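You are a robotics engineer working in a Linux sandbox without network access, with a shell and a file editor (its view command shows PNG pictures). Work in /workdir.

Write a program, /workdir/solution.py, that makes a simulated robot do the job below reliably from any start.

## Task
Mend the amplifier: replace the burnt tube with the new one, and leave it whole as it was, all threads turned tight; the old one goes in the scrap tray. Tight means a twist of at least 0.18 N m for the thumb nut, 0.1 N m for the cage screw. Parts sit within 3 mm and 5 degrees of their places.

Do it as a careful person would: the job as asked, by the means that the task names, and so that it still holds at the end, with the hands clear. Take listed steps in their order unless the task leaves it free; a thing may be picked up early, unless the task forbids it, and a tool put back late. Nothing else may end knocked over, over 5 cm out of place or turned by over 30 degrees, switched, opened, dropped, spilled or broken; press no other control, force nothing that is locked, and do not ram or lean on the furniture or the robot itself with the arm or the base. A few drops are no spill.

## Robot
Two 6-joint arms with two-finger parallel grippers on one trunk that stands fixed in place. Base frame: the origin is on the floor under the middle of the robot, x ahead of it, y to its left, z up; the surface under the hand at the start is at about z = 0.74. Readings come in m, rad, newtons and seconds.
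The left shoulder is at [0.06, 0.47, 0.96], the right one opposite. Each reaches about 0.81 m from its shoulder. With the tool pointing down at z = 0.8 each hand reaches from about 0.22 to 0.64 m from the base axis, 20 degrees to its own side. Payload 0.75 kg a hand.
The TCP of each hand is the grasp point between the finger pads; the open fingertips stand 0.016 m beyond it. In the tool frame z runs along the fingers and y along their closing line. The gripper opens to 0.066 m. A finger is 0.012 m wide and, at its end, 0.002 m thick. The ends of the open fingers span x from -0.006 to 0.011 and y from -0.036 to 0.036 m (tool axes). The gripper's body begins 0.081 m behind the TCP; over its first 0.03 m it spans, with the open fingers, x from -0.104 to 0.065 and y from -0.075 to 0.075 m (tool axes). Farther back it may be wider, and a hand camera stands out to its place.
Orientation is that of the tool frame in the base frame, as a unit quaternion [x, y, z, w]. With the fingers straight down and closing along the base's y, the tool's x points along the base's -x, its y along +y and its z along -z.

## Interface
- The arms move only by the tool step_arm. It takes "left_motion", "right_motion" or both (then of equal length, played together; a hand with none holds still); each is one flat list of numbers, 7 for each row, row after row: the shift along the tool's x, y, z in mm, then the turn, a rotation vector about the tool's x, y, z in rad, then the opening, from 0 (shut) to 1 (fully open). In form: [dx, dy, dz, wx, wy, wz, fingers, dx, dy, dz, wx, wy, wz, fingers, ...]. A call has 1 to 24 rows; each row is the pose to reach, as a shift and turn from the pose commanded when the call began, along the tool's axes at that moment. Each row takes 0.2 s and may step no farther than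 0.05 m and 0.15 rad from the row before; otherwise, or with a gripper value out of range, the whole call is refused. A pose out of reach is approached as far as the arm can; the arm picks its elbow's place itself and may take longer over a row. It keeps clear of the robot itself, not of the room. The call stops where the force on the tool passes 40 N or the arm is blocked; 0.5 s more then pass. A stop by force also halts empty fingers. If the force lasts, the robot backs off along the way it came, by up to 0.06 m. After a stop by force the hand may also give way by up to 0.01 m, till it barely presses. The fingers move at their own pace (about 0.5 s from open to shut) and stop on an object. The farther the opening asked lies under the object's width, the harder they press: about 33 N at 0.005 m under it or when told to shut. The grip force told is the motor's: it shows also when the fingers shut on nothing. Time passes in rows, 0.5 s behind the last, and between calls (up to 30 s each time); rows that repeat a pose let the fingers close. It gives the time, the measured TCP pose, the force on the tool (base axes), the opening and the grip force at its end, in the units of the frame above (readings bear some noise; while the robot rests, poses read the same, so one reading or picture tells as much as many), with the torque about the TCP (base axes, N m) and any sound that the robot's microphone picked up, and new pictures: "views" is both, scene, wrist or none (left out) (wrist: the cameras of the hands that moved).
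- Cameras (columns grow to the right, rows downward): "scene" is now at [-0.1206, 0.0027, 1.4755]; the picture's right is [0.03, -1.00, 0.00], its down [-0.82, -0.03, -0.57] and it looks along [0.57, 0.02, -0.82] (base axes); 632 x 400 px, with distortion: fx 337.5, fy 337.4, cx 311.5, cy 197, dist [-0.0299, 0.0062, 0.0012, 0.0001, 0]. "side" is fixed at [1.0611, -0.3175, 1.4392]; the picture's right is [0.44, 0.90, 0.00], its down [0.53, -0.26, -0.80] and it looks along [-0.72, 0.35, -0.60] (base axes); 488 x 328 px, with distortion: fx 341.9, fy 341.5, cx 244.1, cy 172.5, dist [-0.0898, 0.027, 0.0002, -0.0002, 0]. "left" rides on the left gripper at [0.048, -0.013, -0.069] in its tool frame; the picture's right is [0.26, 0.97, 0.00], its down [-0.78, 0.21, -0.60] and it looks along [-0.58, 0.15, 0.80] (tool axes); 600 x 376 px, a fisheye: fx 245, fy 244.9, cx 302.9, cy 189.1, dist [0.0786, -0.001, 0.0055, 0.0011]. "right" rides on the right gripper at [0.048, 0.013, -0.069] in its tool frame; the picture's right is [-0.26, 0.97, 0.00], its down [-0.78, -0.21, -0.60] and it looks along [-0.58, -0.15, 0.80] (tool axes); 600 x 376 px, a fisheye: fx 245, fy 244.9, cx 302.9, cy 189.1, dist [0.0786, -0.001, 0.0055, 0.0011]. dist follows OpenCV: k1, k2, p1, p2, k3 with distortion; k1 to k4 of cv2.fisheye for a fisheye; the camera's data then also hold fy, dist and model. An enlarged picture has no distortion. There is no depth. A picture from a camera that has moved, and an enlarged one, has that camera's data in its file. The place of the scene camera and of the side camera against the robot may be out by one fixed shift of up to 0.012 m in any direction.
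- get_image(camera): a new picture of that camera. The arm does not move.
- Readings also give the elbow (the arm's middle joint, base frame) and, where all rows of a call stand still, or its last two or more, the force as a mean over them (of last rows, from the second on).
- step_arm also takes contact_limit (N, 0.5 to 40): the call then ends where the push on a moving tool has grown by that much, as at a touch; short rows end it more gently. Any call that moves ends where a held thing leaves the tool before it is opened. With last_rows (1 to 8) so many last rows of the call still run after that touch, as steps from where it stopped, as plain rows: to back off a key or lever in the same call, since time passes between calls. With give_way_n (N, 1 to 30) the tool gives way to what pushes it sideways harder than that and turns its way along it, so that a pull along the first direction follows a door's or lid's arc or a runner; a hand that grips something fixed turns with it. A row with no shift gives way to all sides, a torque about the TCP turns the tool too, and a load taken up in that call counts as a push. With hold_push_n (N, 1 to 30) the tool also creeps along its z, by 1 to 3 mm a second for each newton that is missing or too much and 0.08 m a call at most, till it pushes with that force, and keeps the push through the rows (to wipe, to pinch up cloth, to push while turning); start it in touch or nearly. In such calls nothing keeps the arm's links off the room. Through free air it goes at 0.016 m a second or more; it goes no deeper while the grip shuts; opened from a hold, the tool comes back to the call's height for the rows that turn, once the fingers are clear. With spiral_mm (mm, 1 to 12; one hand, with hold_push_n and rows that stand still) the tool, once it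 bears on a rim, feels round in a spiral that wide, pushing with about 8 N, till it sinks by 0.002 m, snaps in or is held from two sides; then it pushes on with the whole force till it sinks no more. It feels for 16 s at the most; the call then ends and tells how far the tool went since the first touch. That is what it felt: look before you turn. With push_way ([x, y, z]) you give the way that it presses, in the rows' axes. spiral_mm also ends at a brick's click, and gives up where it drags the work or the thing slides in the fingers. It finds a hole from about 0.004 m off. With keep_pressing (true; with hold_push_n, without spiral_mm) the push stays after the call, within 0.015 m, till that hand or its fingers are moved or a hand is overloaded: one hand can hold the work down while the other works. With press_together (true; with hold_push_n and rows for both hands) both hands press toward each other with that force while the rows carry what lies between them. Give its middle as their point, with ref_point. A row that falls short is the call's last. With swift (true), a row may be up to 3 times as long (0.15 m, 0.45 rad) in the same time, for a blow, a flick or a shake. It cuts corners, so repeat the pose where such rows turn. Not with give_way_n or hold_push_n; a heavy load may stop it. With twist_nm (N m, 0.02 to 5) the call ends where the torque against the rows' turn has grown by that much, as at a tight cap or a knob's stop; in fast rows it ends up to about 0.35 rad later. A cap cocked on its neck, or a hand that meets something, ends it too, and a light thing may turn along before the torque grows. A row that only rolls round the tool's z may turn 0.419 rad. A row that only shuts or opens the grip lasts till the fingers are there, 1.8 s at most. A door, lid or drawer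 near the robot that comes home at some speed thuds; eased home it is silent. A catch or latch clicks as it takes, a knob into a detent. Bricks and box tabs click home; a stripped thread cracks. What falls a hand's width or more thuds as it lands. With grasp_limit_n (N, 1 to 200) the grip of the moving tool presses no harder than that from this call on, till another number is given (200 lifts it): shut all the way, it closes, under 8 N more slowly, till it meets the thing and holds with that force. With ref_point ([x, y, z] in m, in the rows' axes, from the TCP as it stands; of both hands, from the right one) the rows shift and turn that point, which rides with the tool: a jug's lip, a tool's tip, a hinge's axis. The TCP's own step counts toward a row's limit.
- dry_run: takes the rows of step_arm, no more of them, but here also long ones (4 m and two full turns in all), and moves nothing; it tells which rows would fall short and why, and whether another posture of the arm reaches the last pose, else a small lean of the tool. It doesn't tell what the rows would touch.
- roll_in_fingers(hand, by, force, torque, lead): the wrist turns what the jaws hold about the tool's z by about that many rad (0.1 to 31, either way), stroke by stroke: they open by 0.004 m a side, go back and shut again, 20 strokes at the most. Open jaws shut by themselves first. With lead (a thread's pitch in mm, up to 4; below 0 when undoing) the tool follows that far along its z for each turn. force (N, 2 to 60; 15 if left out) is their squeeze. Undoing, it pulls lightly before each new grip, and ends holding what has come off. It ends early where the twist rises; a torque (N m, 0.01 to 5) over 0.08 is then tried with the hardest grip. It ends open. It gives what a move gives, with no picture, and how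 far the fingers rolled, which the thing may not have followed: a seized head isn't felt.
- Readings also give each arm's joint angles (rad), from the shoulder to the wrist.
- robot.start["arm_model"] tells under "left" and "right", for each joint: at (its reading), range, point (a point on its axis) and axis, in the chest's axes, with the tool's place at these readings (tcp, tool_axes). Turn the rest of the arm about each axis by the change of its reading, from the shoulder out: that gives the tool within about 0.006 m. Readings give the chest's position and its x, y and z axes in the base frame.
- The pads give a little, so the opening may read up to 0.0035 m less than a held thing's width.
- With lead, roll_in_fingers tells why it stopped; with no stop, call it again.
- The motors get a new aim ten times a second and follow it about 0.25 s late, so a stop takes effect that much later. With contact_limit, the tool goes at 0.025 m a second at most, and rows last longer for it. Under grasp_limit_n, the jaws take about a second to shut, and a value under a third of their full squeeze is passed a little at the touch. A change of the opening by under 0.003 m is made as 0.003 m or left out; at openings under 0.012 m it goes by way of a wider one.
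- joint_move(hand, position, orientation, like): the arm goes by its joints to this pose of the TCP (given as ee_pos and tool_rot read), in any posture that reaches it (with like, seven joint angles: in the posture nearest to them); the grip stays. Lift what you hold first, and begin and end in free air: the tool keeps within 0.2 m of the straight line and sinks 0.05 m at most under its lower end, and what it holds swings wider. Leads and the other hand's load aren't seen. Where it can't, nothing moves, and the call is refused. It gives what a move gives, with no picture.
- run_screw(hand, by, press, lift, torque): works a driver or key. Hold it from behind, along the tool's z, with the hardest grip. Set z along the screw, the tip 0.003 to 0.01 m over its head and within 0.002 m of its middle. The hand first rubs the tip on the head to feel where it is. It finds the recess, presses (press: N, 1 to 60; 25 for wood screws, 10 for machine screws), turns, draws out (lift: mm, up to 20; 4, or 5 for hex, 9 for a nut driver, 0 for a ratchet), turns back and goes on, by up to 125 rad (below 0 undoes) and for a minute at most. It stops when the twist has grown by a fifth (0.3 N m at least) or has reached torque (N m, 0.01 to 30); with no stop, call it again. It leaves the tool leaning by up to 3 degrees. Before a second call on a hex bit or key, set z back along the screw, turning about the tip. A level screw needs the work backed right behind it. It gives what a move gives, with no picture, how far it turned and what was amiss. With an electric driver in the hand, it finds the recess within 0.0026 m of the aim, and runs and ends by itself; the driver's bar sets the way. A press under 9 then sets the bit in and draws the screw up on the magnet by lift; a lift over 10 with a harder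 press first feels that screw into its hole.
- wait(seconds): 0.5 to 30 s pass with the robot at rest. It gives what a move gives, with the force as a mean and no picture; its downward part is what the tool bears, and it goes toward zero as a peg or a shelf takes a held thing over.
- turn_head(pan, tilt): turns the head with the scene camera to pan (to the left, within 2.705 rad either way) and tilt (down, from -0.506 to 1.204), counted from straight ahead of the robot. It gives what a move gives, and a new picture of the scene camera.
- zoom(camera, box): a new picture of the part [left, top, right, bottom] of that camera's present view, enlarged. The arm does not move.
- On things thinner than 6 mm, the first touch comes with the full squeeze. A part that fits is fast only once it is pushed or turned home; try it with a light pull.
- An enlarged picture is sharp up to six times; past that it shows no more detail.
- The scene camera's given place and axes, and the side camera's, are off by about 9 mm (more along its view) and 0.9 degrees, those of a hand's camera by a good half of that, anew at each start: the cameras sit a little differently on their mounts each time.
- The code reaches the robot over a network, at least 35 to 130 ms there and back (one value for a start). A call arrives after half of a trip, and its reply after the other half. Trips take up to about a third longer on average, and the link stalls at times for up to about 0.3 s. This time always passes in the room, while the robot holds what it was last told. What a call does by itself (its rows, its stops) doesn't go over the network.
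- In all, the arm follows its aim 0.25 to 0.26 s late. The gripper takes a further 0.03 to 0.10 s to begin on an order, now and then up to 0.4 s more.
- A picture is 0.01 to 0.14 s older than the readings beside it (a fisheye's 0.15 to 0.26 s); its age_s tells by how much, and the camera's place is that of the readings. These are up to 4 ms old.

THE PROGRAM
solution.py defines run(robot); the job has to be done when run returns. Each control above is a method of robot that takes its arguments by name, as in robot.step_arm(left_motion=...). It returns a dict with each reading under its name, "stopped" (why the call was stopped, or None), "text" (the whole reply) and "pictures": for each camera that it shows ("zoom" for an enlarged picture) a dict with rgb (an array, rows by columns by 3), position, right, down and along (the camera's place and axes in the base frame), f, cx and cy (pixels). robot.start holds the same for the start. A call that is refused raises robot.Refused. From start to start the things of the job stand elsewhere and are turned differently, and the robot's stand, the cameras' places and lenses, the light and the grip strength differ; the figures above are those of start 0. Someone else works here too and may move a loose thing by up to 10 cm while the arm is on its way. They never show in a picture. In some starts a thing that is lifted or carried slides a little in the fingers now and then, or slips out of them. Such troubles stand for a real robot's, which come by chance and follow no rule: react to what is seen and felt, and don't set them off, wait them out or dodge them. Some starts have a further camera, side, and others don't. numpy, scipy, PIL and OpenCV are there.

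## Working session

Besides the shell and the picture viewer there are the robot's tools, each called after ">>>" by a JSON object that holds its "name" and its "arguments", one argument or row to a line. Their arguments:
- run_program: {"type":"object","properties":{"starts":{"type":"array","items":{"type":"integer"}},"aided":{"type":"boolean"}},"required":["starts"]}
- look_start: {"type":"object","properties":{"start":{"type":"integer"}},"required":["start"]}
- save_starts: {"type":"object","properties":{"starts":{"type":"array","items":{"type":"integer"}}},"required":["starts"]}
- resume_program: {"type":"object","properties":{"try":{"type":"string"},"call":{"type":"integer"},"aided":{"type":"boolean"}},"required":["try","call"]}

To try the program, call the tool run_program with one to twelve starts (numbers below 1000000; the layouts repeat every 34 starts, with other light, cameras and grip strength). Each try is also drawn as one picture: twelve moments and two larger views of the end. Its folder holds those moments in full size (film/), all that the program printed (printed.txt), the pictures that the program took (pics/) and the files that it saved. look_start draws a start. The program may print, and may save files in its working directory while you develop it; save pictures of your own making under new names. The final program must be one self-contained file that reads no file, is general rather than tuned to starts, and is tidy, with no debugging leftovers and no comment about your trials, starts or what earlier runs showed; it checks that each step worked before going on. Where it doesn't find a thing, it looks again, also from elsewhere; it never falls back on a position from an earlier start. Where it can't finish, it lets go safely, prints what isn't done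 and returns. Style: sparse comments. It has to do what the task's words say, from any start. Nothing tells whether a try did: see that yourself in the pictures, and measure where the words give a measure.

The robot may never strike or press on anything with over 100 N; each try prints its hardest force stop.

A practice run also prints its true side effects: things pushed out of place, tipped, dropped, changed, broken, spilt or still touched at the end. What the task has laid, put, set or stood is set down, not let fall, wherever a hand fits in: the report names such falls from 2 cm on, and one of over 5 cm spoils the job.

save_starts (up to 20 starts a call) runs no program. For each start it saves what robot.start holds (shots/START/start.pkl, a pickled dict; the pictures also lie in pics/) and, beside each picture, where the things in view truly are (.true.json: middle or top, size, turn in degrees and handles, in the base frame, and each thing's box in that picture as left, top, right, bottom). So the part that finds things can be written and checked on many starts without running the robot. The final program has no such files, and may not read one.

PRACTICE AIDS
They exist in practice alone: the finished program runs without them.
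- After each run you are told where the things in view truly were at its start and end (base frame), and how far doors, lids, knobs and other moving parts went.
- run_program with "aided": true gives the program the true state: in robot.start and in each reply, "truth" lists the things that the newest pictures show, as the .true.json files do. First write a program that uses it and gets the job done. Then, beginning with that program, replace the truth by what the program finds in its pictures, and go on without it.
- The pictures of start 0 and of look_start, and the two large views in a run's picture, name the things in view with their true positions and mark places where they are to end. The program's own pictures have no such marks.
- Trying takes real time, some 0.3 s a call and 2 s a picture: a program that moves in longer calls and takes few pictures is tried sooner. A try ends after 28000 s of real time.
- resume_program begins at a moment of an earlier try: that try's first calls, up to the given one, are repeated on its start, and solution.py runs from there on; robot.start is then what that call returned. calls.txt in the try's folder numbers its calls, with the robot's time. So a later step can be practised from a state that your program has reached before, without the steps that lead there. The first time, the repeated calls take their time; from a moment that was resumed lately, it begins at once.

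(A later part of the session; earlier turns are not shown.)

```bash
cd /workdir; cat src/g_job.py
```

```text
# ---------------------------------------------------------------- the job

# Left-hand poses (x, y, yaw) for a look over the table; the right hand mirrors them.
SURVEY_POSES = [(0.44, 0.42, -2.2), (0.44, 0.24, -1.2), (0.30, 0.10, -2.4), (0.26, 0.12, -0.9), (0.27, 0.26, -0.3), (0.27, 0.42, 0.5)]
HIGH = 0.98
GROUND = box(shift(0, 0, TABLE), (4000, 4000, 200), (0, 0, -100))
ROBOT = box(shift(0, 0, TABLE), (310, 1200, 280), (0, 0, 0))
SCREW, GLASS, BASE = 0.011, 0.026, 0.033
END_VIEW = frame(rot(Y * 0.35) @ down(np.pi), (0.22, -0.02, 0.05))

# Where a tube changes hands, and the tool's poses on it: over its top, and across its base.
MEETING = frame(rot(-X * np.pi / 4), (0.28, 0, 1.0))
END_GRIP = frame(DOWN, Z * 0.046) @ shift(-0.003, 0, -TIP)
PADS = np.array([0.0023, 0, 0.005])
SIDE_GRIP = frame(np.c_[Z, X, Y], Z * 0.009) @ shift(*-PADS)
TUBE_POINTS = np.vstack([ring(radius, z, count=12)[:, :3] for radius, z in ((4, -14), (10, -10), (16.5, 0), (16.5, 18), (13, 61), (9, 70), (0, 74))])


class Job:
    def __init__(self, robot):
        self.cell = Cell(robot)
        self.left, self.right = self.cell.arms
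        self.views, self.amp, self.tables, self.threads, self.tight, self.grips, self.homes, self.parked = ({} for _ in range(8))
        self.deck = self.burnt = self.white = self.plugged = self.part = self.cage_merit = self.heads = None
        self.head_error = self.end_error = np.eye(4)

    # ------------------------------------------------------------ getting to know the place

    def calibrate(self):
        cell, views = self.cell, []
        for arm in cell.arms:
            cell.anchor(arm, arm.q + arm.sag(arm.q))
        for k in range(len(CALIBRATION_POSES)):
            paths = {}
            for arm, index in zip(cell.arms, (k, k - 7)):
                x, y, z, yaw, *lean = CALIBRATION_POSES[index]
                paths[arm] = arm.route(frame(down(arm.sign * yaw, (arm.sign * lean[0], lean[1], 0)), (x, arm.sign * y, z)))
            cell.play(paths, hold=3)
            for arm in cell.arms:
                if arm.adrift:
                    cell.anchor(arm, arm.q + arm.sag(arm.q))
                views.append(cell.look(arm))
        self.views = {arm: [view for view in views if view.owner is arm] for arm in cell.arms}
        masks = {arm: own_parts(own) for arm, own in self.views.items()}
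        if fit_errors(cell.arms, views, pair_up(views, [features(view, masks[view.owner]) for view in views])) < 1500:
            raise Trouble('the pictures have too little in common')

    def rest(self, arm):
        arm.travel(frame(down(-0.5 * arm.sign), (0.3, 0.38 * arm.sign, 1.06)), HIGH + 0.03)

    def survey(self, arm):
        """New pictures of a hand's side of the table."""
        self.rest(self.right if arm is self.left else self.left)
        if arm.held is None:
            arm.set_grip(OPEN)
        views = []
        for x, y, yaw in SURVEY_POSES:
            upright = down(arm.sign * yaw)
            arm.travel(arm.leaned(frame(rot(upright[:, 1] * 0.3) @ upright, (x, arm.sign * y, 1.05))), HIGH + 0.03, hold=2)
            views.append(self.cell.look(arm))
        if arm.held is None:
            self.views[arm] = views
        return views

    def find_amp(self):
        amp, merit = find_cage(self.views[self.left] + self.views[self.right], STRAP)
        if merit < 0.04:
            for arm in self.cell.arms:
                self.survey(arm)
            raise Trouble('the amplifier is not in sight')
        for arm in self.cell.arms:
            views = facing(self.views[arm], amp[:3, 3], 6)
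            self.amp[arm] = fit(cage_shape, amp, views, (6, 6, 5), (0, 0, 2), 0.7)[0] if len(views) > 1 else amp
            self.tables[arm] = Table(self.views[arm], self.amp[arm])

    def look_round(self, arm, shape, guess, top, radius, reach=6, rolls=(-2.1, 0.0, 2.1)):
        """Find a round part from above, from sides that cancel the camera's own error."""
        point, views = apply(guess, Z * top * MM), []
        for roll in sorted(rolls, key=lambda r: -r * np.sign(arm.q[5])):
            hover = arm.over(point + Z * 0.022, roll)
            if views:
                arm.roll(roll, hold=1)
            elif norm((hover - arm.pose)[:2, 3]) < 0.02:
                arm.go(arm.rolled(hover, arm.q[5]))
                arm.roll(roll, hold=1)
            else:
                arm.travel(hover, HIGH, hold=2)
            views.append(self.cell.zoom(arm, point, radius + reach * MM))
        pose, merit = sight(shape, guess, views, reach, top)
        return pose if merit > 0.2 else None

    # ------------------------------------------------------------ screws

    def thread_of(self, post):
        """Bring the better placed hand over a screw."""
        rise = self.threads[post].rise if post in self.threads else 0.0
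        lean = lambda arm: norm(arm.leaned(frame(DOWN, (self.amp[arm] @ POSTS[post])[:3, 3] + TIPS))[:2, 2]) + 1e-3 * (arm.sign > 0) * (2 * post - 1)
        arm = min(self.cell.arms, key=lean)
        self.rest(self.right if arm is self.left else self.left)
        arm.set_grip(0.04)
        head = self.look_round(arm, screw_shape, self.amp[arm] @ POSTS[post] @ shift(0, 0, rise), 4, 0.008)
        if head is None:
            raise Trouble('a cage screw is not in sight')
        self.tight.setdefault(post, head)
        thread = self.threads[post] = Thread(arm, head[:3, 3] - Z * rise, SCREW, 0.004, rise)
        thread.feel_seat()
        return thread

    def undo_screw(self, post, spare=0.4):
        thread = self.thread_of(post)
        thread.undo(TURNS + spare - thread.rise / PITCH)
        thread.arm.let_go(thread.opening, 0.03)

    def do_screw(self, post):
        thread = self.thread_of(post)
        thread.do_up(0.1)
        self.check_down(thread, screw_shape, self.tight[post], 0.008)

    def check_down(self, thread, shape, tight, radius):
        """Let go of a threaded part and see that it stands as low as it did at first."""
        thread.arm.let_go(thread.width + 0.02, 0.03)
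        now = self.look_round(thread.arm, shape, tight, thread.height / MM, radius)
        note('down', None if now is None else (now - tight)[:3, 3] * 1000)
        if now is None or (now - tight)[2, 3] > 0.003:
            thread.rise = TURNS * PITCH if now is None else min((now - tight)[2, 3], TURNS * PITCH)
            raise Trouble('a thread has not gone down')

    # ------------------------------------------------------------ carrying and parking

    def obstacles(self, arm, but=None):
        """Boxes round the amplifier and what is parked."""
        return amp_boxes(self.amp[arm]) + [ROBOT] + [b for part, pose in self.parked.items() if part is not but for b in part.boxes(pose)]

    def parking(self, part, held, boxes):
        """A place on bare table for a part that the left hand holds."""
        arm, amp = self.left, self.amp[self.left]
        shoulder, hand = arm.chain.points[1], hand_points(part.grip + 0.012)
        rim = oblong(*part.size[:2], 0, count=6)[:, :3]

        def cost(spot):
            pose, room = spot
            free = clearance(apply(pose, rim), boxes)
            return (0.3 * abs(norm((pose[:3, 3] - shoulder)[:2]) - 0.4) - 2 * min(room, part.margin) - min(free, part.distance)
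                    + 0.2 * (apply(inv(amp), pose[:3, 3])[:2] + [0.15, -0.02]).clip(0).sum() + 0.01 * abs(heading(pose[:2, 0] @ amp[:2, :2])))

        yaws = heading(amp[:, 0]) + np.radians([0, 22, 45, 68, 90, 112])
        for pose, _ in sorted(self.tables[arm].free_spots(*part.size[:2], yaws, 0.008), key=cost):
            pose = moved(pose, Z * part.origin)
            grip = pose @ inv(held)
            if (all(arm.reaches(moved(grip, Z * up)) for up in (0, 0.14)) and clearance(apply(grip, hand), boxes) > 0.015
                    and clearance(apply(pose, rim), boxes) > 0.02 and arm.allowed(moved(grip, -X * 0.01))):
                return pose
        raise Trouble(f'there is no room for the {part.name}')

    def grasp(self, arm, pose, part, width, clear, spare=0.016, within=1.2 * MM):
        """Come down on a part from a clear height and grip it."""
        arm.set_grip(width + spare)
        arm.travel(arm.above(pose, clear + 0.014), HIGH)
        arm.hover(pose, clear, within=1.5 * MM)
        if arm.lower(pose, step=6 * MM) > 4 * MM:
            arm.go(arm.above(pose, clear + 0.014))
            raise Trouble('something is in the way of the fingers')
        if norm(gap(arm.pose, pose)[:3] * [1, 1, 0.4]) > within:
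            arm.hover(pose, within=within, upright=0.4)
        arm.set_grip(0)
        if not arm.holds(width):
            arm.let_go(width + spare, clear + 0.014)
            raise Trouble('the fingers did not get hold')
        arm.held = inv(arm.pose) @ part
        arm.held[1, 3] = 0

    def park(self, part):
        arm = self.left
        spot = self.parking(part, arm.held, self.obstacles(arm))
        pose, foot = spot @ inv(arm.held), apply(arm.held, -Z * part.origin)
        if part is CAGE:
            arm.go(arm.raised(moved(arm.pose, (pose - arm.pose)[:3, 3] * [0.6, 0.6, 0]), 0), step=0.02)
        arm.travel(moved(pose, Z * 0.035), max(arm.height() - 0.004, HIGH - 0.03), step=0.02)
        arm.hover(moved(pose, Z * 0.018), point=foot, within=2 * MM)
        if arm.lower(pose, 0.004, foot) > 0.016:
            raise Trouble(f'the {part.name} does not reach the table')
        now = arm.pose @ arm.held
        self.parked[part] = flat_pose(*now[:2, 3], spot[2, 3], heading(now[:, 0]))
        arm.let_go(part.grip + 0.016)

    def on_table(self, part):
        """Whether a part lies on the table; one that has slipped out may be back at its place instead."""
        fallen = self.cell.fallen
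        if fallen is not None:
            self.parked[part] = flat_pose(*fallen[:2, 3], TABLE + part.origin, heading(fallen[:, 0]))
            try:
                self.find_part(part)
                self.cell.fallen = None
            except Trouble:
                del self.parked[part]
        return part in self.parked

    def lift(self, part):
        {CAGE: self.lift_cage, NUT: self.lift_nut, BAR: self.lift_bar}[part]()

    def take_off(self, part):
        self.part = part
        if self.left.held is None:
            if self.on_table(part):
                return
            self.lift(part)
        self.park(part)

    def obtain(self, part):
        self.part = part
        if self.left.held is None:
            (self.fetch if self.on_table(part) else self.lift)(part)

    def look_about(self, arm, point, height):
        """Wide pictures all round a spot."""
        arm.set_grip(OPEN)
        if clearance(np.r_[point[:2], STRAP][None], amp_boxes(self.amp[arm])) < 0.1:
            height = max(height, 0.945)
        views = []
        for roll in np.array([2.1, 0, -2.1]) * (1 if arm.q[5] > 0 else -1):
            if views:
                arm.roll(roll, hold=1)
            else:
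                arm.travel(arm.over(np.r_[point[:2], height], roll), HIGH, hold=2)
            views.append(self.cell.look(arm))
        return views

    def table_in(self, arm, views, z):
        return Table(views, self.amp[arm], z, self.tables[arm].tint)

    def spot_part(self, part, views):
        """Where a parked part lies in some views, or None."""
        last = self.parked[part]
        if part is CAGE:
            guesses = [find_cage(views, TABLE + part.origin, (0.1, 0.72), (-0.1, 0.8))[0]]
        else:
            table = self.table_in(self.left, views, TABLE + part.size[2] * MM)
            odd = (np.abs(table.bright) > 0.4) | (np.hypot(table.red, table.yellow) > 0.17)
            guesses = table.oblongs(odd & (self.tables[self.left].room > 0), ~odd & np.isfinite(table.red), *np.multiply(part.size[:2], 0.9))
        guesses = [last] + [moved(M, Z * (last - M)[2, 3]) for M in guesses if M is not None]
        fits = [fit(part.shape, M, views, (9, 9, 0), (0, 0, 6 * (part is not NUT)), 0.7)
                for M in guesses if clearance(M[None, :3, 3], amp_boxes(self.amp[self.left])) > 0.01]
        pose, merit = max(fits, key=lambda found: found[1] - 0.3 * norm((found[0] - last)[:3, 3]), default=(last, 0.0))
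        turn = heading(last[:, 0]) - heading(pose[:, 0])
        return pose @ frame(rot(Z * (turn if part is NUT else turn - wrap(turn, np.pi)))) if merit > part.merit else None

    def find_part(self, part):
        arm = self.left
        for _ in range(3):
            last = self.parked[part]
            pose = self.spot_part(part, self.look_about(arm, last[:3, 3], 0.98 if part is CAGE else 0.93))
            if pose is None:
                pose = self.spot_part(part, self.survey(arm))
            if pose is not None:
                self.parked[part] = pose
                if norm((pose - last)[:2, 3]) < 0.03:
                    return pose
        raise Trouble(f'the {part.name} is not in sight')

    def fetch(self, part):
        """Take a parked part up again, with the grip that it came off with."""
        arm, found = self.left, self.find_part(part)
        boxes, hand = self.obstacles(arm, part), hand_points(part.grip + 0.016)

        def merit(turn):
            pose = found @ frame(rot(Z * turn)) @ self.grips[part]
            return min(clearance(apply(pose, hand), boxes), 0.02) - 0.002 * abs(turn) - (not all(arm.reaches(moved(pose, Z * up)) for up in (0, 0.1)))

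        found = found @ frame(rot(Z * max(np.arange(-np.pi, np.pi, np.pi / 8 if part is NUT else np.pi), key=merit)))
        pose = found @ self.grips[part]
        pose = moved(pose, Z * max(0, TABLE + 0.002 - apply(pose, hand)[:, 2].min()))
        self.grasp(arm, pose, found, part.grip, 0.026 if part is CAGE else 0.018)
        del self.parked[part]

    def in_hand(self, part, guess, *ranges):
        """How the left camera sees the part that its hand holds; a wider range has to fit clearly better."""
        arm = self.left
        view = self.cell.zoom(arm, (arm.pose @ guess)[:3, 3], 0.032 if part is NUT else 0.06)
        fits = [fit(part.shape, arm.pose @ guess, [view], *limits, 0.3) for limits in ranges]
        pose, merit = fits[int(np.argmax([merit - 0.04 * k for k, (_, merit) in enumerate(fits)]))]
        return inv(arm.pose) @ pose, merit

    def pull_off_stud(self, part, pose):
        """Lift a gripped part straight off the stud, noting how it sat; tells whether it came."""
        arm = self.left
        arm.held, start = inv(arm.pose) @ pose, arm.pose
        if self.cell.fallen is None:
            self.grips[part] = shift(*-inv(arm.held)[:2, 3], 0) @ inv(arm.held)
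            self.homes[part] = pose, arm.held, *self.in_hand(part, arm.held, ((2, 2, 1), (0, 0, 2 * (part is BAR))))
        arm.go(moved(start, Z * 0.016), step=0.004, hold=1)
        if (arm.pose - start)[2, 3] < 0.006 or not arm.holds(part.grip):
            return False
        arm.go(arm.raised(start, 0.045), step=0.008)
        return True

    def put_over_stud(self, part, entry):
        """Fetch a part and bring it down over the stud, which it meets at a height."""
< truncated lines 300-600 >
...he tray as it stands now, seen past the tube in the right hand."""
        arm = self.right
        see = lambda views: find_tray(self.table_in(arm, views, TABLE + 0.032), views)
        tray, merit = see(self.views[arm])
        if merit > 0.35:
            yaw = heading(tray[:3, 3] - arm.chain.points[1]) - np.pi / 2
            arm.travel(arm.leaned(frame(down(yaw), tray[:3, 3] + Z * 0.21) @ shift(0.01, -0.14, 0)), HIGH, hold=2)
            tray, merit = see([self.cell.look(arm)])
        if merit < 0.45:
            tray, merit = see(self.survey(arm))
        if merit < 0.35:
            raise Trouble('the scrap tray is not in sight')
        return tray

    def scrap_tube(self):
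        arm, tray = self.right, self.locate_tray()
        rim = [box(tray, size, np.multiply(middle, (s, s, 1))) for s in (1, -1) for size, middle in (((6, 140, 32), (52, 0, -16)), ((110, 6, 32), (0, 67, -16)))]
        spots = [tray @ flat_pose(0, y, -0.028, yaw) for yaw in np.arange(12) * np.pi / 6 for y in (0, 0.014, -0.014)]
        self.bring_down(spots, rim + self.obstacles(arm), BASE)
        view = self.cell.look(arm)
        floor = apply(tray, np.mgrid[-0.046:0.047:0.004, -0.062:0.063:0.004, -0.028:-0.027].reshape(3, -1).T)
        uv = view.project(floor[view.inside(view.project(floor)) & ~view.hides(floor)])
        _, green, blue = np.log(view.sample(view.rgb, uv) + 14.0).T
        note('yellow', len(uv), np.percentile(green - blue - self.tables[arm].tint[1], [10, 30, 50, 90]))
        if np.mean(green - blue - self.tables[arm].tint[1] > 0.25) < 0.7:
            arm.go(arm.raised(arm.pose, 0.06))
            raise Trouble('the scrap tray is not under the tube')
        arm.let_go(BASE + 0.01, 0.05)

    def locate_tube(self, views, skip):
        """A loose tube, checked by a close look, and a map of the table round it; skip tells where not to look in a map."""
        arm, refuted = self.right, []
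        xy = self.tables[arm].xy
        for attempt in range(8):
            allowed = np.all([norm(xy - arm.chain.points[1, :2]) < 0.68] + [norm(xy - spot) > 0.03 for spot in refuted], 0)
            table = self.table_in(arm, views, TABLE + 0.015)
            guess = find_tube(table, views, allowed & ~skip(table))[0]
            for _ in range(2 * (guess is not None)):
                spot = apply(guess, Z * 0.03)
                close = self.look_about(arm, spot, 0.93)
                table = self.table_in(arm, close, TABLE + 0.015)
                guess, merit = find_tube(table, close, allowed & ~skip(table) & (norm(xy - spot[:2]) < 0.14))
                note('close', merit)
                if guess is None:
                    break
                if norm((apply(guess, Z * 0.03) - spot)[:2]) < 0.04:
                    sharp = [self.cell.zoom(arm, apply(guess, Z * 0.03), 0.055)]
                    if fit(tube_shape, guess, sharp, (2, 2, 2), (2, 2, 0), 0.3)[1] > 0.36:
                        return guess, table
                    refuted.append(spot[:2])
                    break
            if attempt % 2:
                views, refuted = self.survey(arm), refuted if attempt < 5 else []
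        raise Trouble('the tube is not in sight')

    def tube_grips(self, tube, table):
        """Costs and poses of the right hand on a loose tube: across its base, or else on its glass."""
        axis = apply(tube, np.outer(np.linspace(-0.01, 0.07, 17), Z))[:, :2]
        apart = norm(table.xy[:, :, None] - axis).min(-1)
        tall = (table.yellow > 0.4) | (table.red > 0.3) | ((table.bright < -0.45) & (table.red + table.yellow < -0.1) & (apart > 0.028))
        heights = TABLE + ndimage.maximum_filter(np.maximum(0.02 * (table.yellow > 0.08), 0.033 * tall) * ~table.amp, 2)
        boxes, ways = self.obstacles(self.right), []
        other = apply(END_GRIP, hand_points(0.045))
        for site, width, extra in ((0.0, BASE, 0.0), (0.034, GLASS, 0.012)):
            hand = hand_points(width + 0.012)
            for pitch in np.radians([0, -15, 15, -30, 30, -50]):
                for flip in (0, np.pi):
                    grip = shift(0, 0, site) @ SIDE_GRIP @ about(PADS, Y * pitch) @ about(PADS, Z * flip)
                    if not site and norm(apply(grip, hand)[:, None] - apply(frame(rot(Z * np.pi / 2)), other)).min() < 0.015:
                        continue
                    for roll in np.radians(range(-180, 180, 12)):
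                        for back in (0, 0.004, 0.007):
                            pose = spun(tube, -Z) @ frame(rot(Z * roll)) @ grip @ shift(0, 0, -back)
                            if pose[2, 2] < -0.62:
                                points = apply(pose, hand)
                                crowding = max(0, (table.at(heights, points) - points[:, 2]).max() + 0.002) + max(0, 0.01 - clearance(points, boxes))
                                ways.append((3 * crowding + extra + 0.3 * back + 0.006 * norm(pose[:2, 2]) + 0.0003 * flip, pose))
        return ways

    def take_up(self, tube, table):
        """Lift a loose tube with the right hand; tells whether that holds it by its base."""
        arm = self.right
        pose = self.first_possible(arm, self.tube_grips(tube, table))
        width = BASE if apply(inv(tube) @ pose, PADS)[2] < 0.025 else GLASS
        note('grip', width, np.degrees(pose[:2, 2]).round(1), (inv(tube) @ pose)[:3].round(3).tolist())
        self.grasp(arm, pose, tube, width, 0.034, 0.012, 1.5 * MM)
        arm.go(moved(arm.pose, Z * 0.03), step=0.008, hold=1)
        return width == BASE

    def last_views(self):
        """Pictures in which to look for a loose tube first."""
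        self.rest(self.left)
        return self.views[self.right] if self.cell.fallen is None else self.look_about(self.right, self.cell.fallen[:3, 3], 0.96)

    def pick_tube(self):
        """Get the new tube into the right hand, by its base."""
        views = self.last_views()
        for _ in range(3):
            if self.take_up(*self.locate_tube(views, lambda table: table.tray)):
                return
            self.lay_down(GLASS)
            views = self.look_about(self.right, self.right.pose[:3, 3], 0.95)
        raise Trouble('the base of the new tube is out of reach')

    def take_by_top(self, grip=None):
        """The left hand takes hold of the tube that the right one presents."""
        arm, giver = self.left, self.right
        tube, views = giver.pose @ giver.held, []
        arm.set_grip(OPEN)
        away = spun(tube, MEETING[:3, 0]) @ END_GRIP @ shift(0, 0, -0.045)
        if norm((arm.pose - away)[:3, 3]) > 0.06:
            arm.travel(away, 1.05)
        else:
            arm.go(arm.rolled(away, arm.q[5]))
        for roll in np.array([2.1, 0, -2.1]) * (1 if arm.q[5] > 0 else -1):
            arm.roll(roll, hold=1)
            views.append(self.cell.zoom(arm, apply(tube, Z * 0.04), 0.045))
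        tube, merit = self.see_tube(tube_shape, tube, views, (10, 10, 10), (8, 8, 0), 0.5)
        if merit < 0.35:
            raise Trouble('the tube is not in the right hand')
        pose = arm.rolled(tube @ END_GRIP @ shift(0.003, 0, 0), arm.q[5]) @ shift(-0.003, 0, 0) if grip is None else tube @ grip
        arm.roll(arm.need(pose)[5])
        arm.go(pose, step=0.015)
        arm.hover(pose, within=1.0 * MM)
        arm.set_grip(0)
        if not arm.holds(GLASS):
            raise Trouble('the left hand did not get hold')
        arm.held = inv(arm.pose) @ tube

    def inspect_tube(self):
        """Turn the left hand's tube before the right camera to learn how it sits and where its key line is."""
        arm, rows, misses, line = self.left, [], [], np.zeros(180)
        outward = ring(1 / MM, 0, count=180)[:, :3]
        wall = 0.0167 * outward + Z * np.linspace(0.0025, 0.0145, 9)[:, None, None]
        for roll in np.linspace(2.62, -2.62, 6) * (1 if arm.q[5] > 0 else -1):
            arm.roll(roll, hold=2)
            guess = arm.pose @ arm.held
            view = self.side_view(guess)
            tube, merit = self.see_tube(tube_foot_shape, guess, [view], (8, 4, 12), (0, 8, 0))
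            if merit > 0.3:
                local, front = inv(guess) @ tube, unit(apply(inv(tube), view.eye) * [1, 1, 0])
                across = np.cross(Z, front)
                rows.append([*across[:2], 1])
                misses.append([local[:3, 3] @ across, local[:3, 2] @ across, local[2, 3]])
                strip = np.log(view.sample(view.grey, view.project(apply(tube, wall))) + 14)
                lighter = np.sort(strip - np.maximum(np.roll(strip, 8, 1), np.roll(strip, -8, 1)), 0)[1]
                line += (lighter - 0.35).clip(0) * (outward @ front - 0.45).clip(0)
        if len(rows) < 5 or not line.any():
            raise Trouble('the key line of the tube is not in sight')
        offset, slant, _ = np.linalg.lstsq(rows, misses, rcond=None)[0].T
        note('misses', (np.array(misses) * 1000).round(1).tolist(), offset * 1000, np.degrees(slant), line.argmax() * 2, line[line > 0])
        key = (line * (outward @ outward[line.argmax()] > 0.96)) @ outward
        arm.held = arm.held @ spun(frame(rot(swing(Z, [*slant[:2], 1])), (*offset[:2], np.median(misses, 0)[2])), -key)

    def hand_to_left(self):
        """Get the new tube into the left hand so that it can be plugged in."""
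        self.present(self.right)
        grip = None
        for _ in range(4):
            self.take_by_top(grip)
            self.withdraw(self.right, 0.045)
            self.inspect_tube()
            held = self.left.held
            note('room', self.seat_room(inv(held)), np.degrees(norm(held[:2, 2])), apply(held, Z * 0.048))
            if self.seat_room(inv(held)) > 0.005 and norm(held[:2, 2]) < 0.06 and norm(apply(held, Z * 0.048) - (0.003, 0, 0.014)) < 0.007:
                return
            grip = self.seat_grip()
            self.left.roll(self.left.need(spun(self.left.pose, MEETING[:3, 0]))[5])
            self.take_by_base()
            self.withdraw(self.left, 0.045)
        raise Trouble('the new tube does not sit well in the fingers')

    def plug_tube(self):
        """Push the left hand's tube into the socket; tells whether it snapped home."""
        arm, socket = self.left, self.deck @ SOCKETS[self.burnt]
        pose, foot = socket @ inv(arm.held), arm.held[:3, 3]
        self.rest(self.right)
        arm.travel(moved(pose, Z * 0.05), HIGH, step=0.02)
        self.cell.snapped = False
        if self.insert(arm, pose, foot, 0.014) < 0.0085:
            for force in (9, 12, 15, 18, 21):
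                if not (self.cell.snapped or self.cell.cut):
                    arm.push(force, foot, hold=1)
        self.plugged = self.cell.snapped
        if self.plugged:
            arm.push(0, foot)
            arm.let_go(GLASS + 0.012, 0.06)
        else:
            arm.go(moved(pose, Z * 0.05), step=0.008)
        return self.plugged

    def key_turn(self):
        """How far the head camera sees the plugged tube turned from the socket's mark."""
        socket = self.head_error @ self.deck @ SOCKETS[self.burnt]
        for _ in range(2):
            seen, merit = fit(tube_key_shape, socket, [self.cell.zoom(None, apply(socket, Z * 0.01), 0.05)], (6, 6, 0), (0, 0, 12), 0.25)
            if merit > 0.6:
                break
            self.rest(self.left)
        note('key', np.degrees(gap(socket, seen)[5]), merit)
        return gap(socket, seen)[5] * (merit > 0.45)

    def scrap_burnt(self):
        arm = self.right
        if arm.held is None and self.left.held is None:
            if self.cell.fallen is None or self.tube_tops()[self.burnt] > 0.8 * self.white:
                self.pull_tube()
            else:
                views = self.views[arm]
                new = find_tube(self.table_in(arm, views, TABLE + 0.015), views, True)[0]
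                tube, table = self.locate_tube(self.last_views(), lambda table: norm(table.xy - apply(new, Z * 0.03)[:2]) < 0.025)
                if table.at(table.tray * 1.0, apply(tube, Z * 0.03)[None])[0] > 0.5:
                    return
                self.take_up(tube, table)
        if self.left.held is not None:
            self.hand_to_right()
        self.scrap_tube()

    def fit_new(self):
        if not self.plugged:
            if self.left.held is not None:
                self.hand_to_right()
            if self.right.held is None:
                self.pick_tube()
            self.hand_to_left()
        for _ in range(3):
            if not (self.plugged or self.plug_tube() or self.plug_tube()):
                break
            turn = self.key_turn()
            if abs(turn) < np.radians(2.8):
                return
            self.pull_tube()
            self.left.held = self.left.held @ frame(rot(Z * turn))
        raise Trouble('the new tube does not go into its socket the right way')

    # ------------------------------------------------------------ the whole job

    def steps(self):
        return [('calibrate the arms', self.calibrate), ('find the amplifier', self.find_amp),
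                ('undo the left cage screw', partial(self.undo_screw, 0)), ('undo the right cage screw', partial(self.undo_screw, 1)),
                *[(f'take the {part.name} off', partial(self.take_off, part)) for part in (CAGE, NUT, BAR)],
                ('tell which tube is burnt', self.find_burnt), ('put the burnt tube in the scrap tray', self.scrap_burnt),
                ('plug the new tube in', self.fit_new), ('put the retainer bar back', self.bar_on),
                ('put the thumb nut back', self.nut_on), ('tighten the thumb nut', self.do_nut), ('put the cage back', self.cage_on),
                ('tighten the left cage screw', partial(self.do_screw, 0)), ('tighten the right cage screw', partial(self.do_screw, 1))]

    def attempt(self, text, step, tries=5):
        self.cell.fallen = None
        for again in range(tries):
            try:
                if again:
                    self.back_off()
                step()
                return True
            except Exception as trouble:
                print(f'{text}: {trouble}')
                note('TROUBLE', trouble)
        return False

    def back_off(self):
        """Draw empty hands back along their fingers, and lift what the others hold."""
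        for arm in sorted(self.cell.arms, key=lambda arm: arm.held is not None):
            if arm.held is None and arm.height() < 1.04:
                arm.set_grip(max(arm.width + 0.012, 0.03))
                arm.go(arm.leaned(arm.pose @ shift(0, 0, -0.04), 0.22), step=0.012)
            elif arm.height() < HIGH:
                arm.go(arm.raised(arm.pose, 0.04), step=0.012)

    def empty_hands(self):
        if self.left.held is not None:
            self.park(self.part) if self.part else self.hand_to_right()
        if self.right.held is not None:
            self.lay_down(BASE)

    def clear_hands(self):
        for arm in self.cell.arms:
            self.rest(arm)
```

```bash
cd /workdir; sed -n 298,602p src/g_job.py
```

```text
    def put_over_stud(self, part, entry):
        """Fetch a part and bring it down over the stud, which it meets at a height."""
        arm, (home, held, first, clear) = self.left, self.homes[part]
        self.obtain(part)
        arm.travel(arm.raised(home @ inv(arm.held), 0.045), HIGH - 0.02, step=0.02, hold=1)
        for _ in range(4):
            seen, merit = self.in_hand(part, arm.held @ inv(held) @ first, ((4, 0, 1), (0, 0, 0)), ((6, 0, 10), (0, 10, 0)))
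            if merit > 0.6 * clear:
                arm.held = held @ inv(first) @ seen
            if self.insert(arm, home @ inv(arm.held), arm.held[:3, 3], entry) < 0.003:
                return
            arm.go(arm.raised(arm.pose, 0.03), step=0.008, hold=1)
        raise Trouble(f'the {part.name} does not go over the stud')

    def insert(self, arm, pose, point, entry, depth=0.0):
        """Lower a held part past an entry, feeling round if it rests there; tells how high it has stayed."""
        arm.hover(moved(pose, Z * (entry + 0.006)), point=point, within=1.0 * MM, upright=0.25)
        first = max(entry - 0.008, depth)
        if arm.lower(moved(pose, Z * first), 0.002, point) + first < entry - 0.004:
            return arm.lower(moved(pose, Z * depth), 0.004, point) + depth
        arm.feel_in()
        return arm.height(point) - apply(pose, point)[2]

    # ------------------------------------------------------------ the cage

    def front_view(self, cage):
        corners = apply(cage, [(x, y, z) for x in (-0.126, 0.126) for y, z in ((-0.051, -0.124), (0.02, 0))])
        return self.cell.zoom(None, apply(self.head_error, corners), 0.025).without(self.head_error)

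    def end_view(self, cage):
        arm = self.right
        pose = arm.leaned(self.amp[arm] @ END_VIEW, 0.5)
        if norm((pose - arm.pose)[:3, 3]) > 0.04:
            arm.set_grip(OPEN)
            arm.travel(pose, HIGH + 0.03, hold=2)
        corners = apply(cage, [(x, y, z) for y in (-0.051, 0.051) for x, z in ((0.126, -0.124), (0.126, 0), (-0.126, 0))])
        return self.cell.zoom(arm, corners, 0.02).without(self.end_error)

    def screw_heads(self):
        """Where the head camera sees the heads of the loose screws."""
        heads = [self.amp[self.left] @ post @ shift(0, 0, TURNS * PITCH) for post in POSTS]
        views = [self.cell.zoom(None, apply(self.head_error, head[:3, 3]), 0.02).without(self.head_error) for head in heads]
        return np.array([fit(head_shape, head, [view], (9, 9, 0), grain=0.4)[0][:3, 3] for head, view in zip(heads, views)])

    def note_seat(self):
        """Learn where the head's and the right hand's camera see the seated cage and its screws."""
        amp = self.amp[self.left]
        view = self.end_view(amp)
        cage = fit(cage_frame_shape, self.amp[self.right], [view], (7, 7, 7), (2, 1, 2), 0.6)[0]
        self.end_error = fit(cage_face_shape, cage, [view], (2, 2, 2), (1, 1, 1), 0.3)[0] @ inv(amp)
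        self.rest(self.right)
        cage, self.cage_merit = fit_cage(amp, self.front_view(amp), ((25, 25, 0), (0, 0, 2)), ((2.5, 6, 6), (1, 1, 1)), TURNS * PITCH)
        self.head_error = cage @ inv(amp)
        self.heads = self.screw_heads()

    def see_cage(self, closely=True):
        """Correct the held cage's place in the fingers from its front and, for depth, from its end."""
        arm = self.left
        cage = arm.pose @ arm.held
        views = ([self.end_view(cage)] if closely else []) + [self.front_view(cage)]
        cage, merit = fit_cage(cage, views[-1], ((14, 0, 14), (0, 6, 0)), ((2, 0, 2), (0.6, 1, 1)))
        if closely:
            cage = fit(cage_frame_shape, cage, views, (2, 7, 7), (2.5, 1, 1.5), 0.6)[0]
            cage, merit = fit(cage_face_shape, cage, views, (2, 2, 2), (1, 1, 1), 0.3)
        if merit > 0.6 * self.cage_merit:
            arm.held = inv(arm.pose) @ cage
        return arm.pose @ arm.held

    def unseat_cage(self):
        """Grip the seated cage and raise it off its pins."""
        arm, amp = self.left, self.amp[self.left]
        grips = [shift(0, 0, 0.022) @ frame(rot(-Y * lean) @ DOWN) for lean in np.arange(0, 0.85, 0.02)]
        self.grips[CAGE] = next((g for g in grips if arm.bend(moved(amp @ g, Z * 0.145)) > 0.75), grips[-1])
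        self.grasp(arm, amp @ self.grips[CAGE], amp, CAGE.grip, 0.026, 0.024, 2 * MM)
        seated, arm.load = arm.pose, Z * 3.0
        arm.go(moved(seated, Z * 0.018), step=0.004, hold=1)
        if (arm.pose - seated)[2, 3] < 0.008:
            arm.go(seated, step=0.004)
            arm.let_go(CAGE.grip + 0.02)
            for post in (0, 1):
                self.undo_screw(post, 1.5)
            raise Trouble('the cage was held down')
        return seated

    def lift_cage(self):
        self.rest(self.right)
        if self.heads is None:
            self.note_seat()
        seated = self.unseat_cage()
        self.left.go(*[moved(seated, Z * up - 0.004 * self.amp[self.left][:3, 1]) for up in (0.04, 0.145)], step=0.012)

    def cage_goal(self, up, front=0.0, turn=np.zeros(3)):
        """The hand's pose that puts the held cage so far above and in front of its seat."""
        amp = self.amp[self.left]
        return nudged(amp, np.r_[Z * up - front * amp[:3, 1], turn]) @ inv(self.left.held)

    def seat_cage(self):
        """Line the held cage up just over its pins and lower it; tells whether it went down."""
        arm, amp, turn = self.left, self.amp[self.left], np.zeros(3)
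        points = [(x, 0, z) for x in (-SCREW_SPAN, SCREW_SPAN) for z in (-0.012, -0.07)]
        self.see_cage()
        for attempt in range(8):
            arm.hover(self.cage_goal(0.018, 0, turn), point=arm.held[:3, 3], within=0.9 * MM, upright=0.25)
            cage = self.see_cage()
            note('off', ((apply(cage, points) - apply(amp, points)) * 1000).round(1).tolist(), np.degrees(gap(cage, amp)[3:]))
            if norm((apply(cage, points) - apply(amp, points))[:, :2]).max() < (0.9 + 0.12 * attempt) * MM:
                break
            turn += 0.7 * gap(cage, amp)[3:]
        arm.lower(self.cage_goal(0, 0, turn), 0.004, arm.held[:3, 3])
        return (self.see_cage() - amp)[2, 3] < 0.003

    def cage_on(self):
        arm = self.left
        self.rest(self.right)
        self.obtain(CAGE)
        arm.load, top = Z * 3.0, self.cage_goal(0.145, 0.005)
        arm.go(arm.raised(arm.pose, (top - arm.pose)[2, 3]), step=0.02)
        arm.go(arm.raised(moved(top, (arm.pose - top)[:3, 3] * [0.4, 0.4, 0]), 0), top, step=0.02, hold=2)
        self.see_cage(False)
        arm.bias = np.zeros(3)
        arm.go(self.cage_goal(0.145, 0.005), self.cage_goal(0.035, 0.004), step=0.012, hold=2)
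        for _ in range(6):
            if not self.seat_cage():
                arm.go(moved(arm.pose, Z * 0.018), step=0.004, hold=1)
                continue
            arm.let_go(CAGE.grip + 0.02)
            off = norm(self.screw_heads() - self.heads)
            note('heads', off * 1000)
            if off.max() < 2 * MM:
                return self.rest(self.right)
            # A screw that has missed its hole leans over; it hangs straight again once the cage is raised.
            self.unseat_cage()
        raise Trouble('the cage and its screws do not go down into place')

    # ------------------------------------------------------------ the nut and the bar

    def lift_nut(self):
        arm, amp = self.left, self.amp[self.left]
        arm.set_grip(0.045)
        rise = self.threads[NUT].rise if NUT in self.threads else 0.0
        nut = self.look_round(arm, nut_shape, amp @ STUD @ shift(0, 0, rise), 16, 0.016)
        if nut is None:
            raise Trouble('the thumb nut is not in sight')
        self.deck = moved(amp, (self.tight.setdefault(NUT, nut) - amp @ STUD)[:3, 3] * [1, 1, 0])
        thread = self.threads[NUT] = Thread(arm, (self.deck @ STUD)[:3, 3], NUT.grip, 0.016, rise)
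        arm.set_grip(thread.opening)
        arm.hover(thread.pose(arm.q[5], 0.02 + rise), within=1.5 * MM)
        thread.undo(TURNS + 0.3 - rise / PITCH)
        for _ in range(4):
            thread.take(0.0, 0.003)
            if self.pull_off_stud(NUT, flat_pose(*thread.seat + Z * thread.rise, heading(-arm.pose[:, 0]))):
                return
            thread.undo(1)
        raise Trouble('the thumb nut does not come off')

    def nut_on(self):
        self.put_over_stud(NUT, 0.008)
        self.left.set_grip(self.threads[NUT].opening)

    def do_nut(self):
        arm, thread = self.left, self.threads[NUT]
        arm.set_grip(thread.opening)
        if arm.height() > thread.seat[2] + 0.02:
            arm.travel(thread.pose(0, 0.03), HIGH)
        thread.do_up(0.2)
        self.check_down(thread, nut_shape, self.tight[NUT], 0.016)

    def lift_bar(self):
        arm, bar = self.left, self.deck @ STUD
        grips = [shift(0, 0, -0.010) @ frame(rot(-Y * lean) @ DOWN) @ shift(-2 * MM, 0, -TIP) for lean in np.arange(0, 0.6, 0.02)]
        grip = next((g for g in grips if arm.bend(moved(bar @ g, Z * 0.045)) > 0.5), grips[-1])
        self.grasp(arm, bar @ grip, bar, BAR.grip, 0.014, 0.012)
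        if not self.pull_off_stud(BAR, bar):
            arm.let_go(BAR.grip + 0.012)
            raise Trouble('the retainer bar does not come off')

    def bar_on(self):
        self.put_over_stud(BAR, 0.017)
        self.left.let_go(BAR.grip + 0.012)

    # ------------------------------------------------------------ the tubes

    def tube_tops(self):
        """How light it is at the top of each socket's tube."""
        views = self.look_about(self.left, (self.deck @ STUD)[:3, 3], 0.945)
        cap = np.vstack([ring(13 * np.sin(a), 61 + 13 * np.cos(a))[:, :3] for a in (0.2, 0.4, 0.6)])
        return [np.median([view.sample(view.grey, view.project(apply(self.deck @ socket, cap))) for view in views]) for socket in SOCKETS]

    def find_burnt(self):
        """The burnt tube is the one whose mirror top has gone white."""
        light = self.tube_tops()
        note('light', light)
        self.burnt, self.white, self.part = int(np.argmax(light)), max(light), None

    def seat_room(self, grip):
        """The room round the left hand at a pose on the socket's tube; none if it cannot get there."""
        socket = self.deck @ SOCKETS[self.burnt]
        others = amp_boxes(self.deck) + [box(self.deck @ SOCKETS[1 - self.burnt], (28, 28, 76), (0, 0, 38))]
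        pose = socket @ grip
        return clearance(apply(pose, hand_points(GLASS + 0.012)), others) * all(self.left.reaches(moved(pose, Z * up), 0.15) for up in (0, 0.05))

    def seat_grip(self):
        return max((frame(rot(Z * turn)) @ END_GRIP for turn in np.arange(0, 2 * np.pi, np.pi / 8)), key=self.seat_room)

    def pull_tube(self):
        arm, socket = self.left, self.deck @ SOCKETS[self.burnt]
        self.grasp(arm, socket @ self.seat_grip(), socket, GLASS, 0.034, 0.012)
        start = arm.pose
        for force in (8, 14, 20, 26, 32):
            arm.push(-force, hold=1)
            if (arm.pose - start)[2, 3] > 0.005:
                break
        else:
            arm.push(0)
            arm.let_go(GLASS + 0.012)
            raise Trouble('the tube does not come out')
        self.plugged = False
        arm.go(arm.raised(start, 0.06), step=0.012)

    def present(self, arm):
        """Carry the held tube to where it changes hands."""
        pose = MEETING @ inv(spun(arm.held, -X if arm is self.left else Z))
        arm.travel(pose, 1.02, step=0.02, hold=1)

    def see_tube(self, shape, guess, views, shifts, turns, grain=0.3):
        """A fit whose y is toward the first camera; the tube keeps the roll of the guess."""
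        start = spun(guess, views[0].eye - guess[:3, 3])
        # The discs inside the glass look like the rim of the base, so the search sets out from several heights.
        fits = [fit(shape, start @ shift(0, 0, up * MM), views, (*shifts[:2], 3), turns, grain) for up in np.arange(2 - shifts[2], shifts[2], 4)]
        pose, merit = max(fits, key=lambda found: found[1] - 4 * abs((inv(start) @ found[0])[1, 3]))
        return spun(pose, guess[:3, 1]), merit

    def side_view(self, tube):
        return self.cell.zoom(self.right, apply(tube, Z * 0.016), 0.05)

    def take_by_base(self):
        """The right hand takes hold of the tube that the left one presents."""
        arm, giver = self.right, self.left
        tube, views = giver.pose @ giver.held, []
        grip = lambda back: spun(tube, MEETING[:3, 1]) @ SIDE_GRIP @ shift(0, 0, -back)
        arm.set_grip(OPEN)
        for back, reach in ((0.075, 14), (0.04, 4)):
            arm.travel(grip(back), 1.03 if norm((grip(back) - arm.pose)[:3, 3]) > 0.08 else 0, hold=2)
            views.append(self.side_view(tube))
            tube, merit = self.see_tube(tube_foot_shape, tube, views[::-1], (reach, reach / 2, reach), (0, reach / 2, 0))
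        if merit < 0.25:
            raise Trouble('the tube is not in the left hand')
        arm.go(grip(0), step=0.015)
        arm.hover(grip(0), within=1.2 * MM)
        arm.set_grip(0)
        if not arm.holds(BASE):
            raise Trouble('the right hand did not get hold')
        arm.held = inv(arm.pose) @ tube
        arm.held[1, 3] = 0

    def withdraw(self, arm, back=0.05):
        arm.set_grip(OPEN)
        arm.go(arm.pose @ shift(0, 0, -back), step=0.015, hold=1)

    def hand_to_right(self):
        self.present(self.left)
        self.take_by_base()
        self.withdraw(self.left)
        self.rest(self.left)

    def bring_down(self, spots, boxes, width):
        """Lower the right hand's tube till it lies at one of some level poses."""
        arm, hand, ways = self.right, hand_points(width + 0.01), []
        held = spun(arm.held, Z) @ shift(0, 0, 0.03)
        for spot in spots:
            for pitch in np.radians([0, -12, 12, -24, 24]):
                for roll in np.radians(range(-45, 46, 15)):
                    pose = spot @ frame(rot(Y * (1.62 + pitch)) @ rot(Z * (roll - np.pi / 2))) @ inv(held)
                    points = apply(pose, np.vstack([apply(arm.held, TUBE_POINTS), hand]))
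                    up = spot[2, 3] - points[:, 2].min()
                    ways.append((up + 0.004 * abs(roll) - 2 * min(clearance(points + Z * up, boxes), 0.01), moved(pose, Z * up)))
        pose = self.first_possible(arm, ways)
        arm.travel(arm.raised(pose, 0.05), HIGH, step=0.02)
        arm.hover(moved(pose, Z * 0.036), within=2.5 * MM)
        if arm.lower(pose, 0.003) > 0.012:
            arm.go(arm.raised(pose, 0.06))
            raise Trouble('something is in the way of the tube')

    def lay_down(self, width):
        """Lay the right hand's tube on bare table."""
        arm = self.right
        spots = sorted(self.tables[arm].free_spots(90, 60, np.arange(8) * np.pi / 4, 0.02),
                       key=lambda spot: 0.3 * norm(spot[0][:2, 3] - (0.36, -0.34)) - min(spot[1], 0.05))
        self.bring_down([spot for spot, _ in spots[:24]], self.obstacles(arm), width)
        arm.let_go(width + 0.01, 0.05)

    def first_possible(self, arm, ways):
        """Of some costs and poses near the table, the cheapest pose that the hand can take."""
        asked = 0
        for _, pose in sorted(ways, key=lambda way: way[0]):
            if asked < 60 and all(arm.reaches(moved(pose, Z * up)) for up in (0, 0.05)):
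                asked += 1
                if arm.allowed(pose):
                    return pose
        raise Trouble(f'the {arm.side} hand cannot get there')

    def locate_tray(self):
        """The tray as it stands now, seen past the tube in the right hand."""
        arm = self.right
        see = lambda views: find_tray(self.table_in(arm, views, TABLE + 0.032), views)
```

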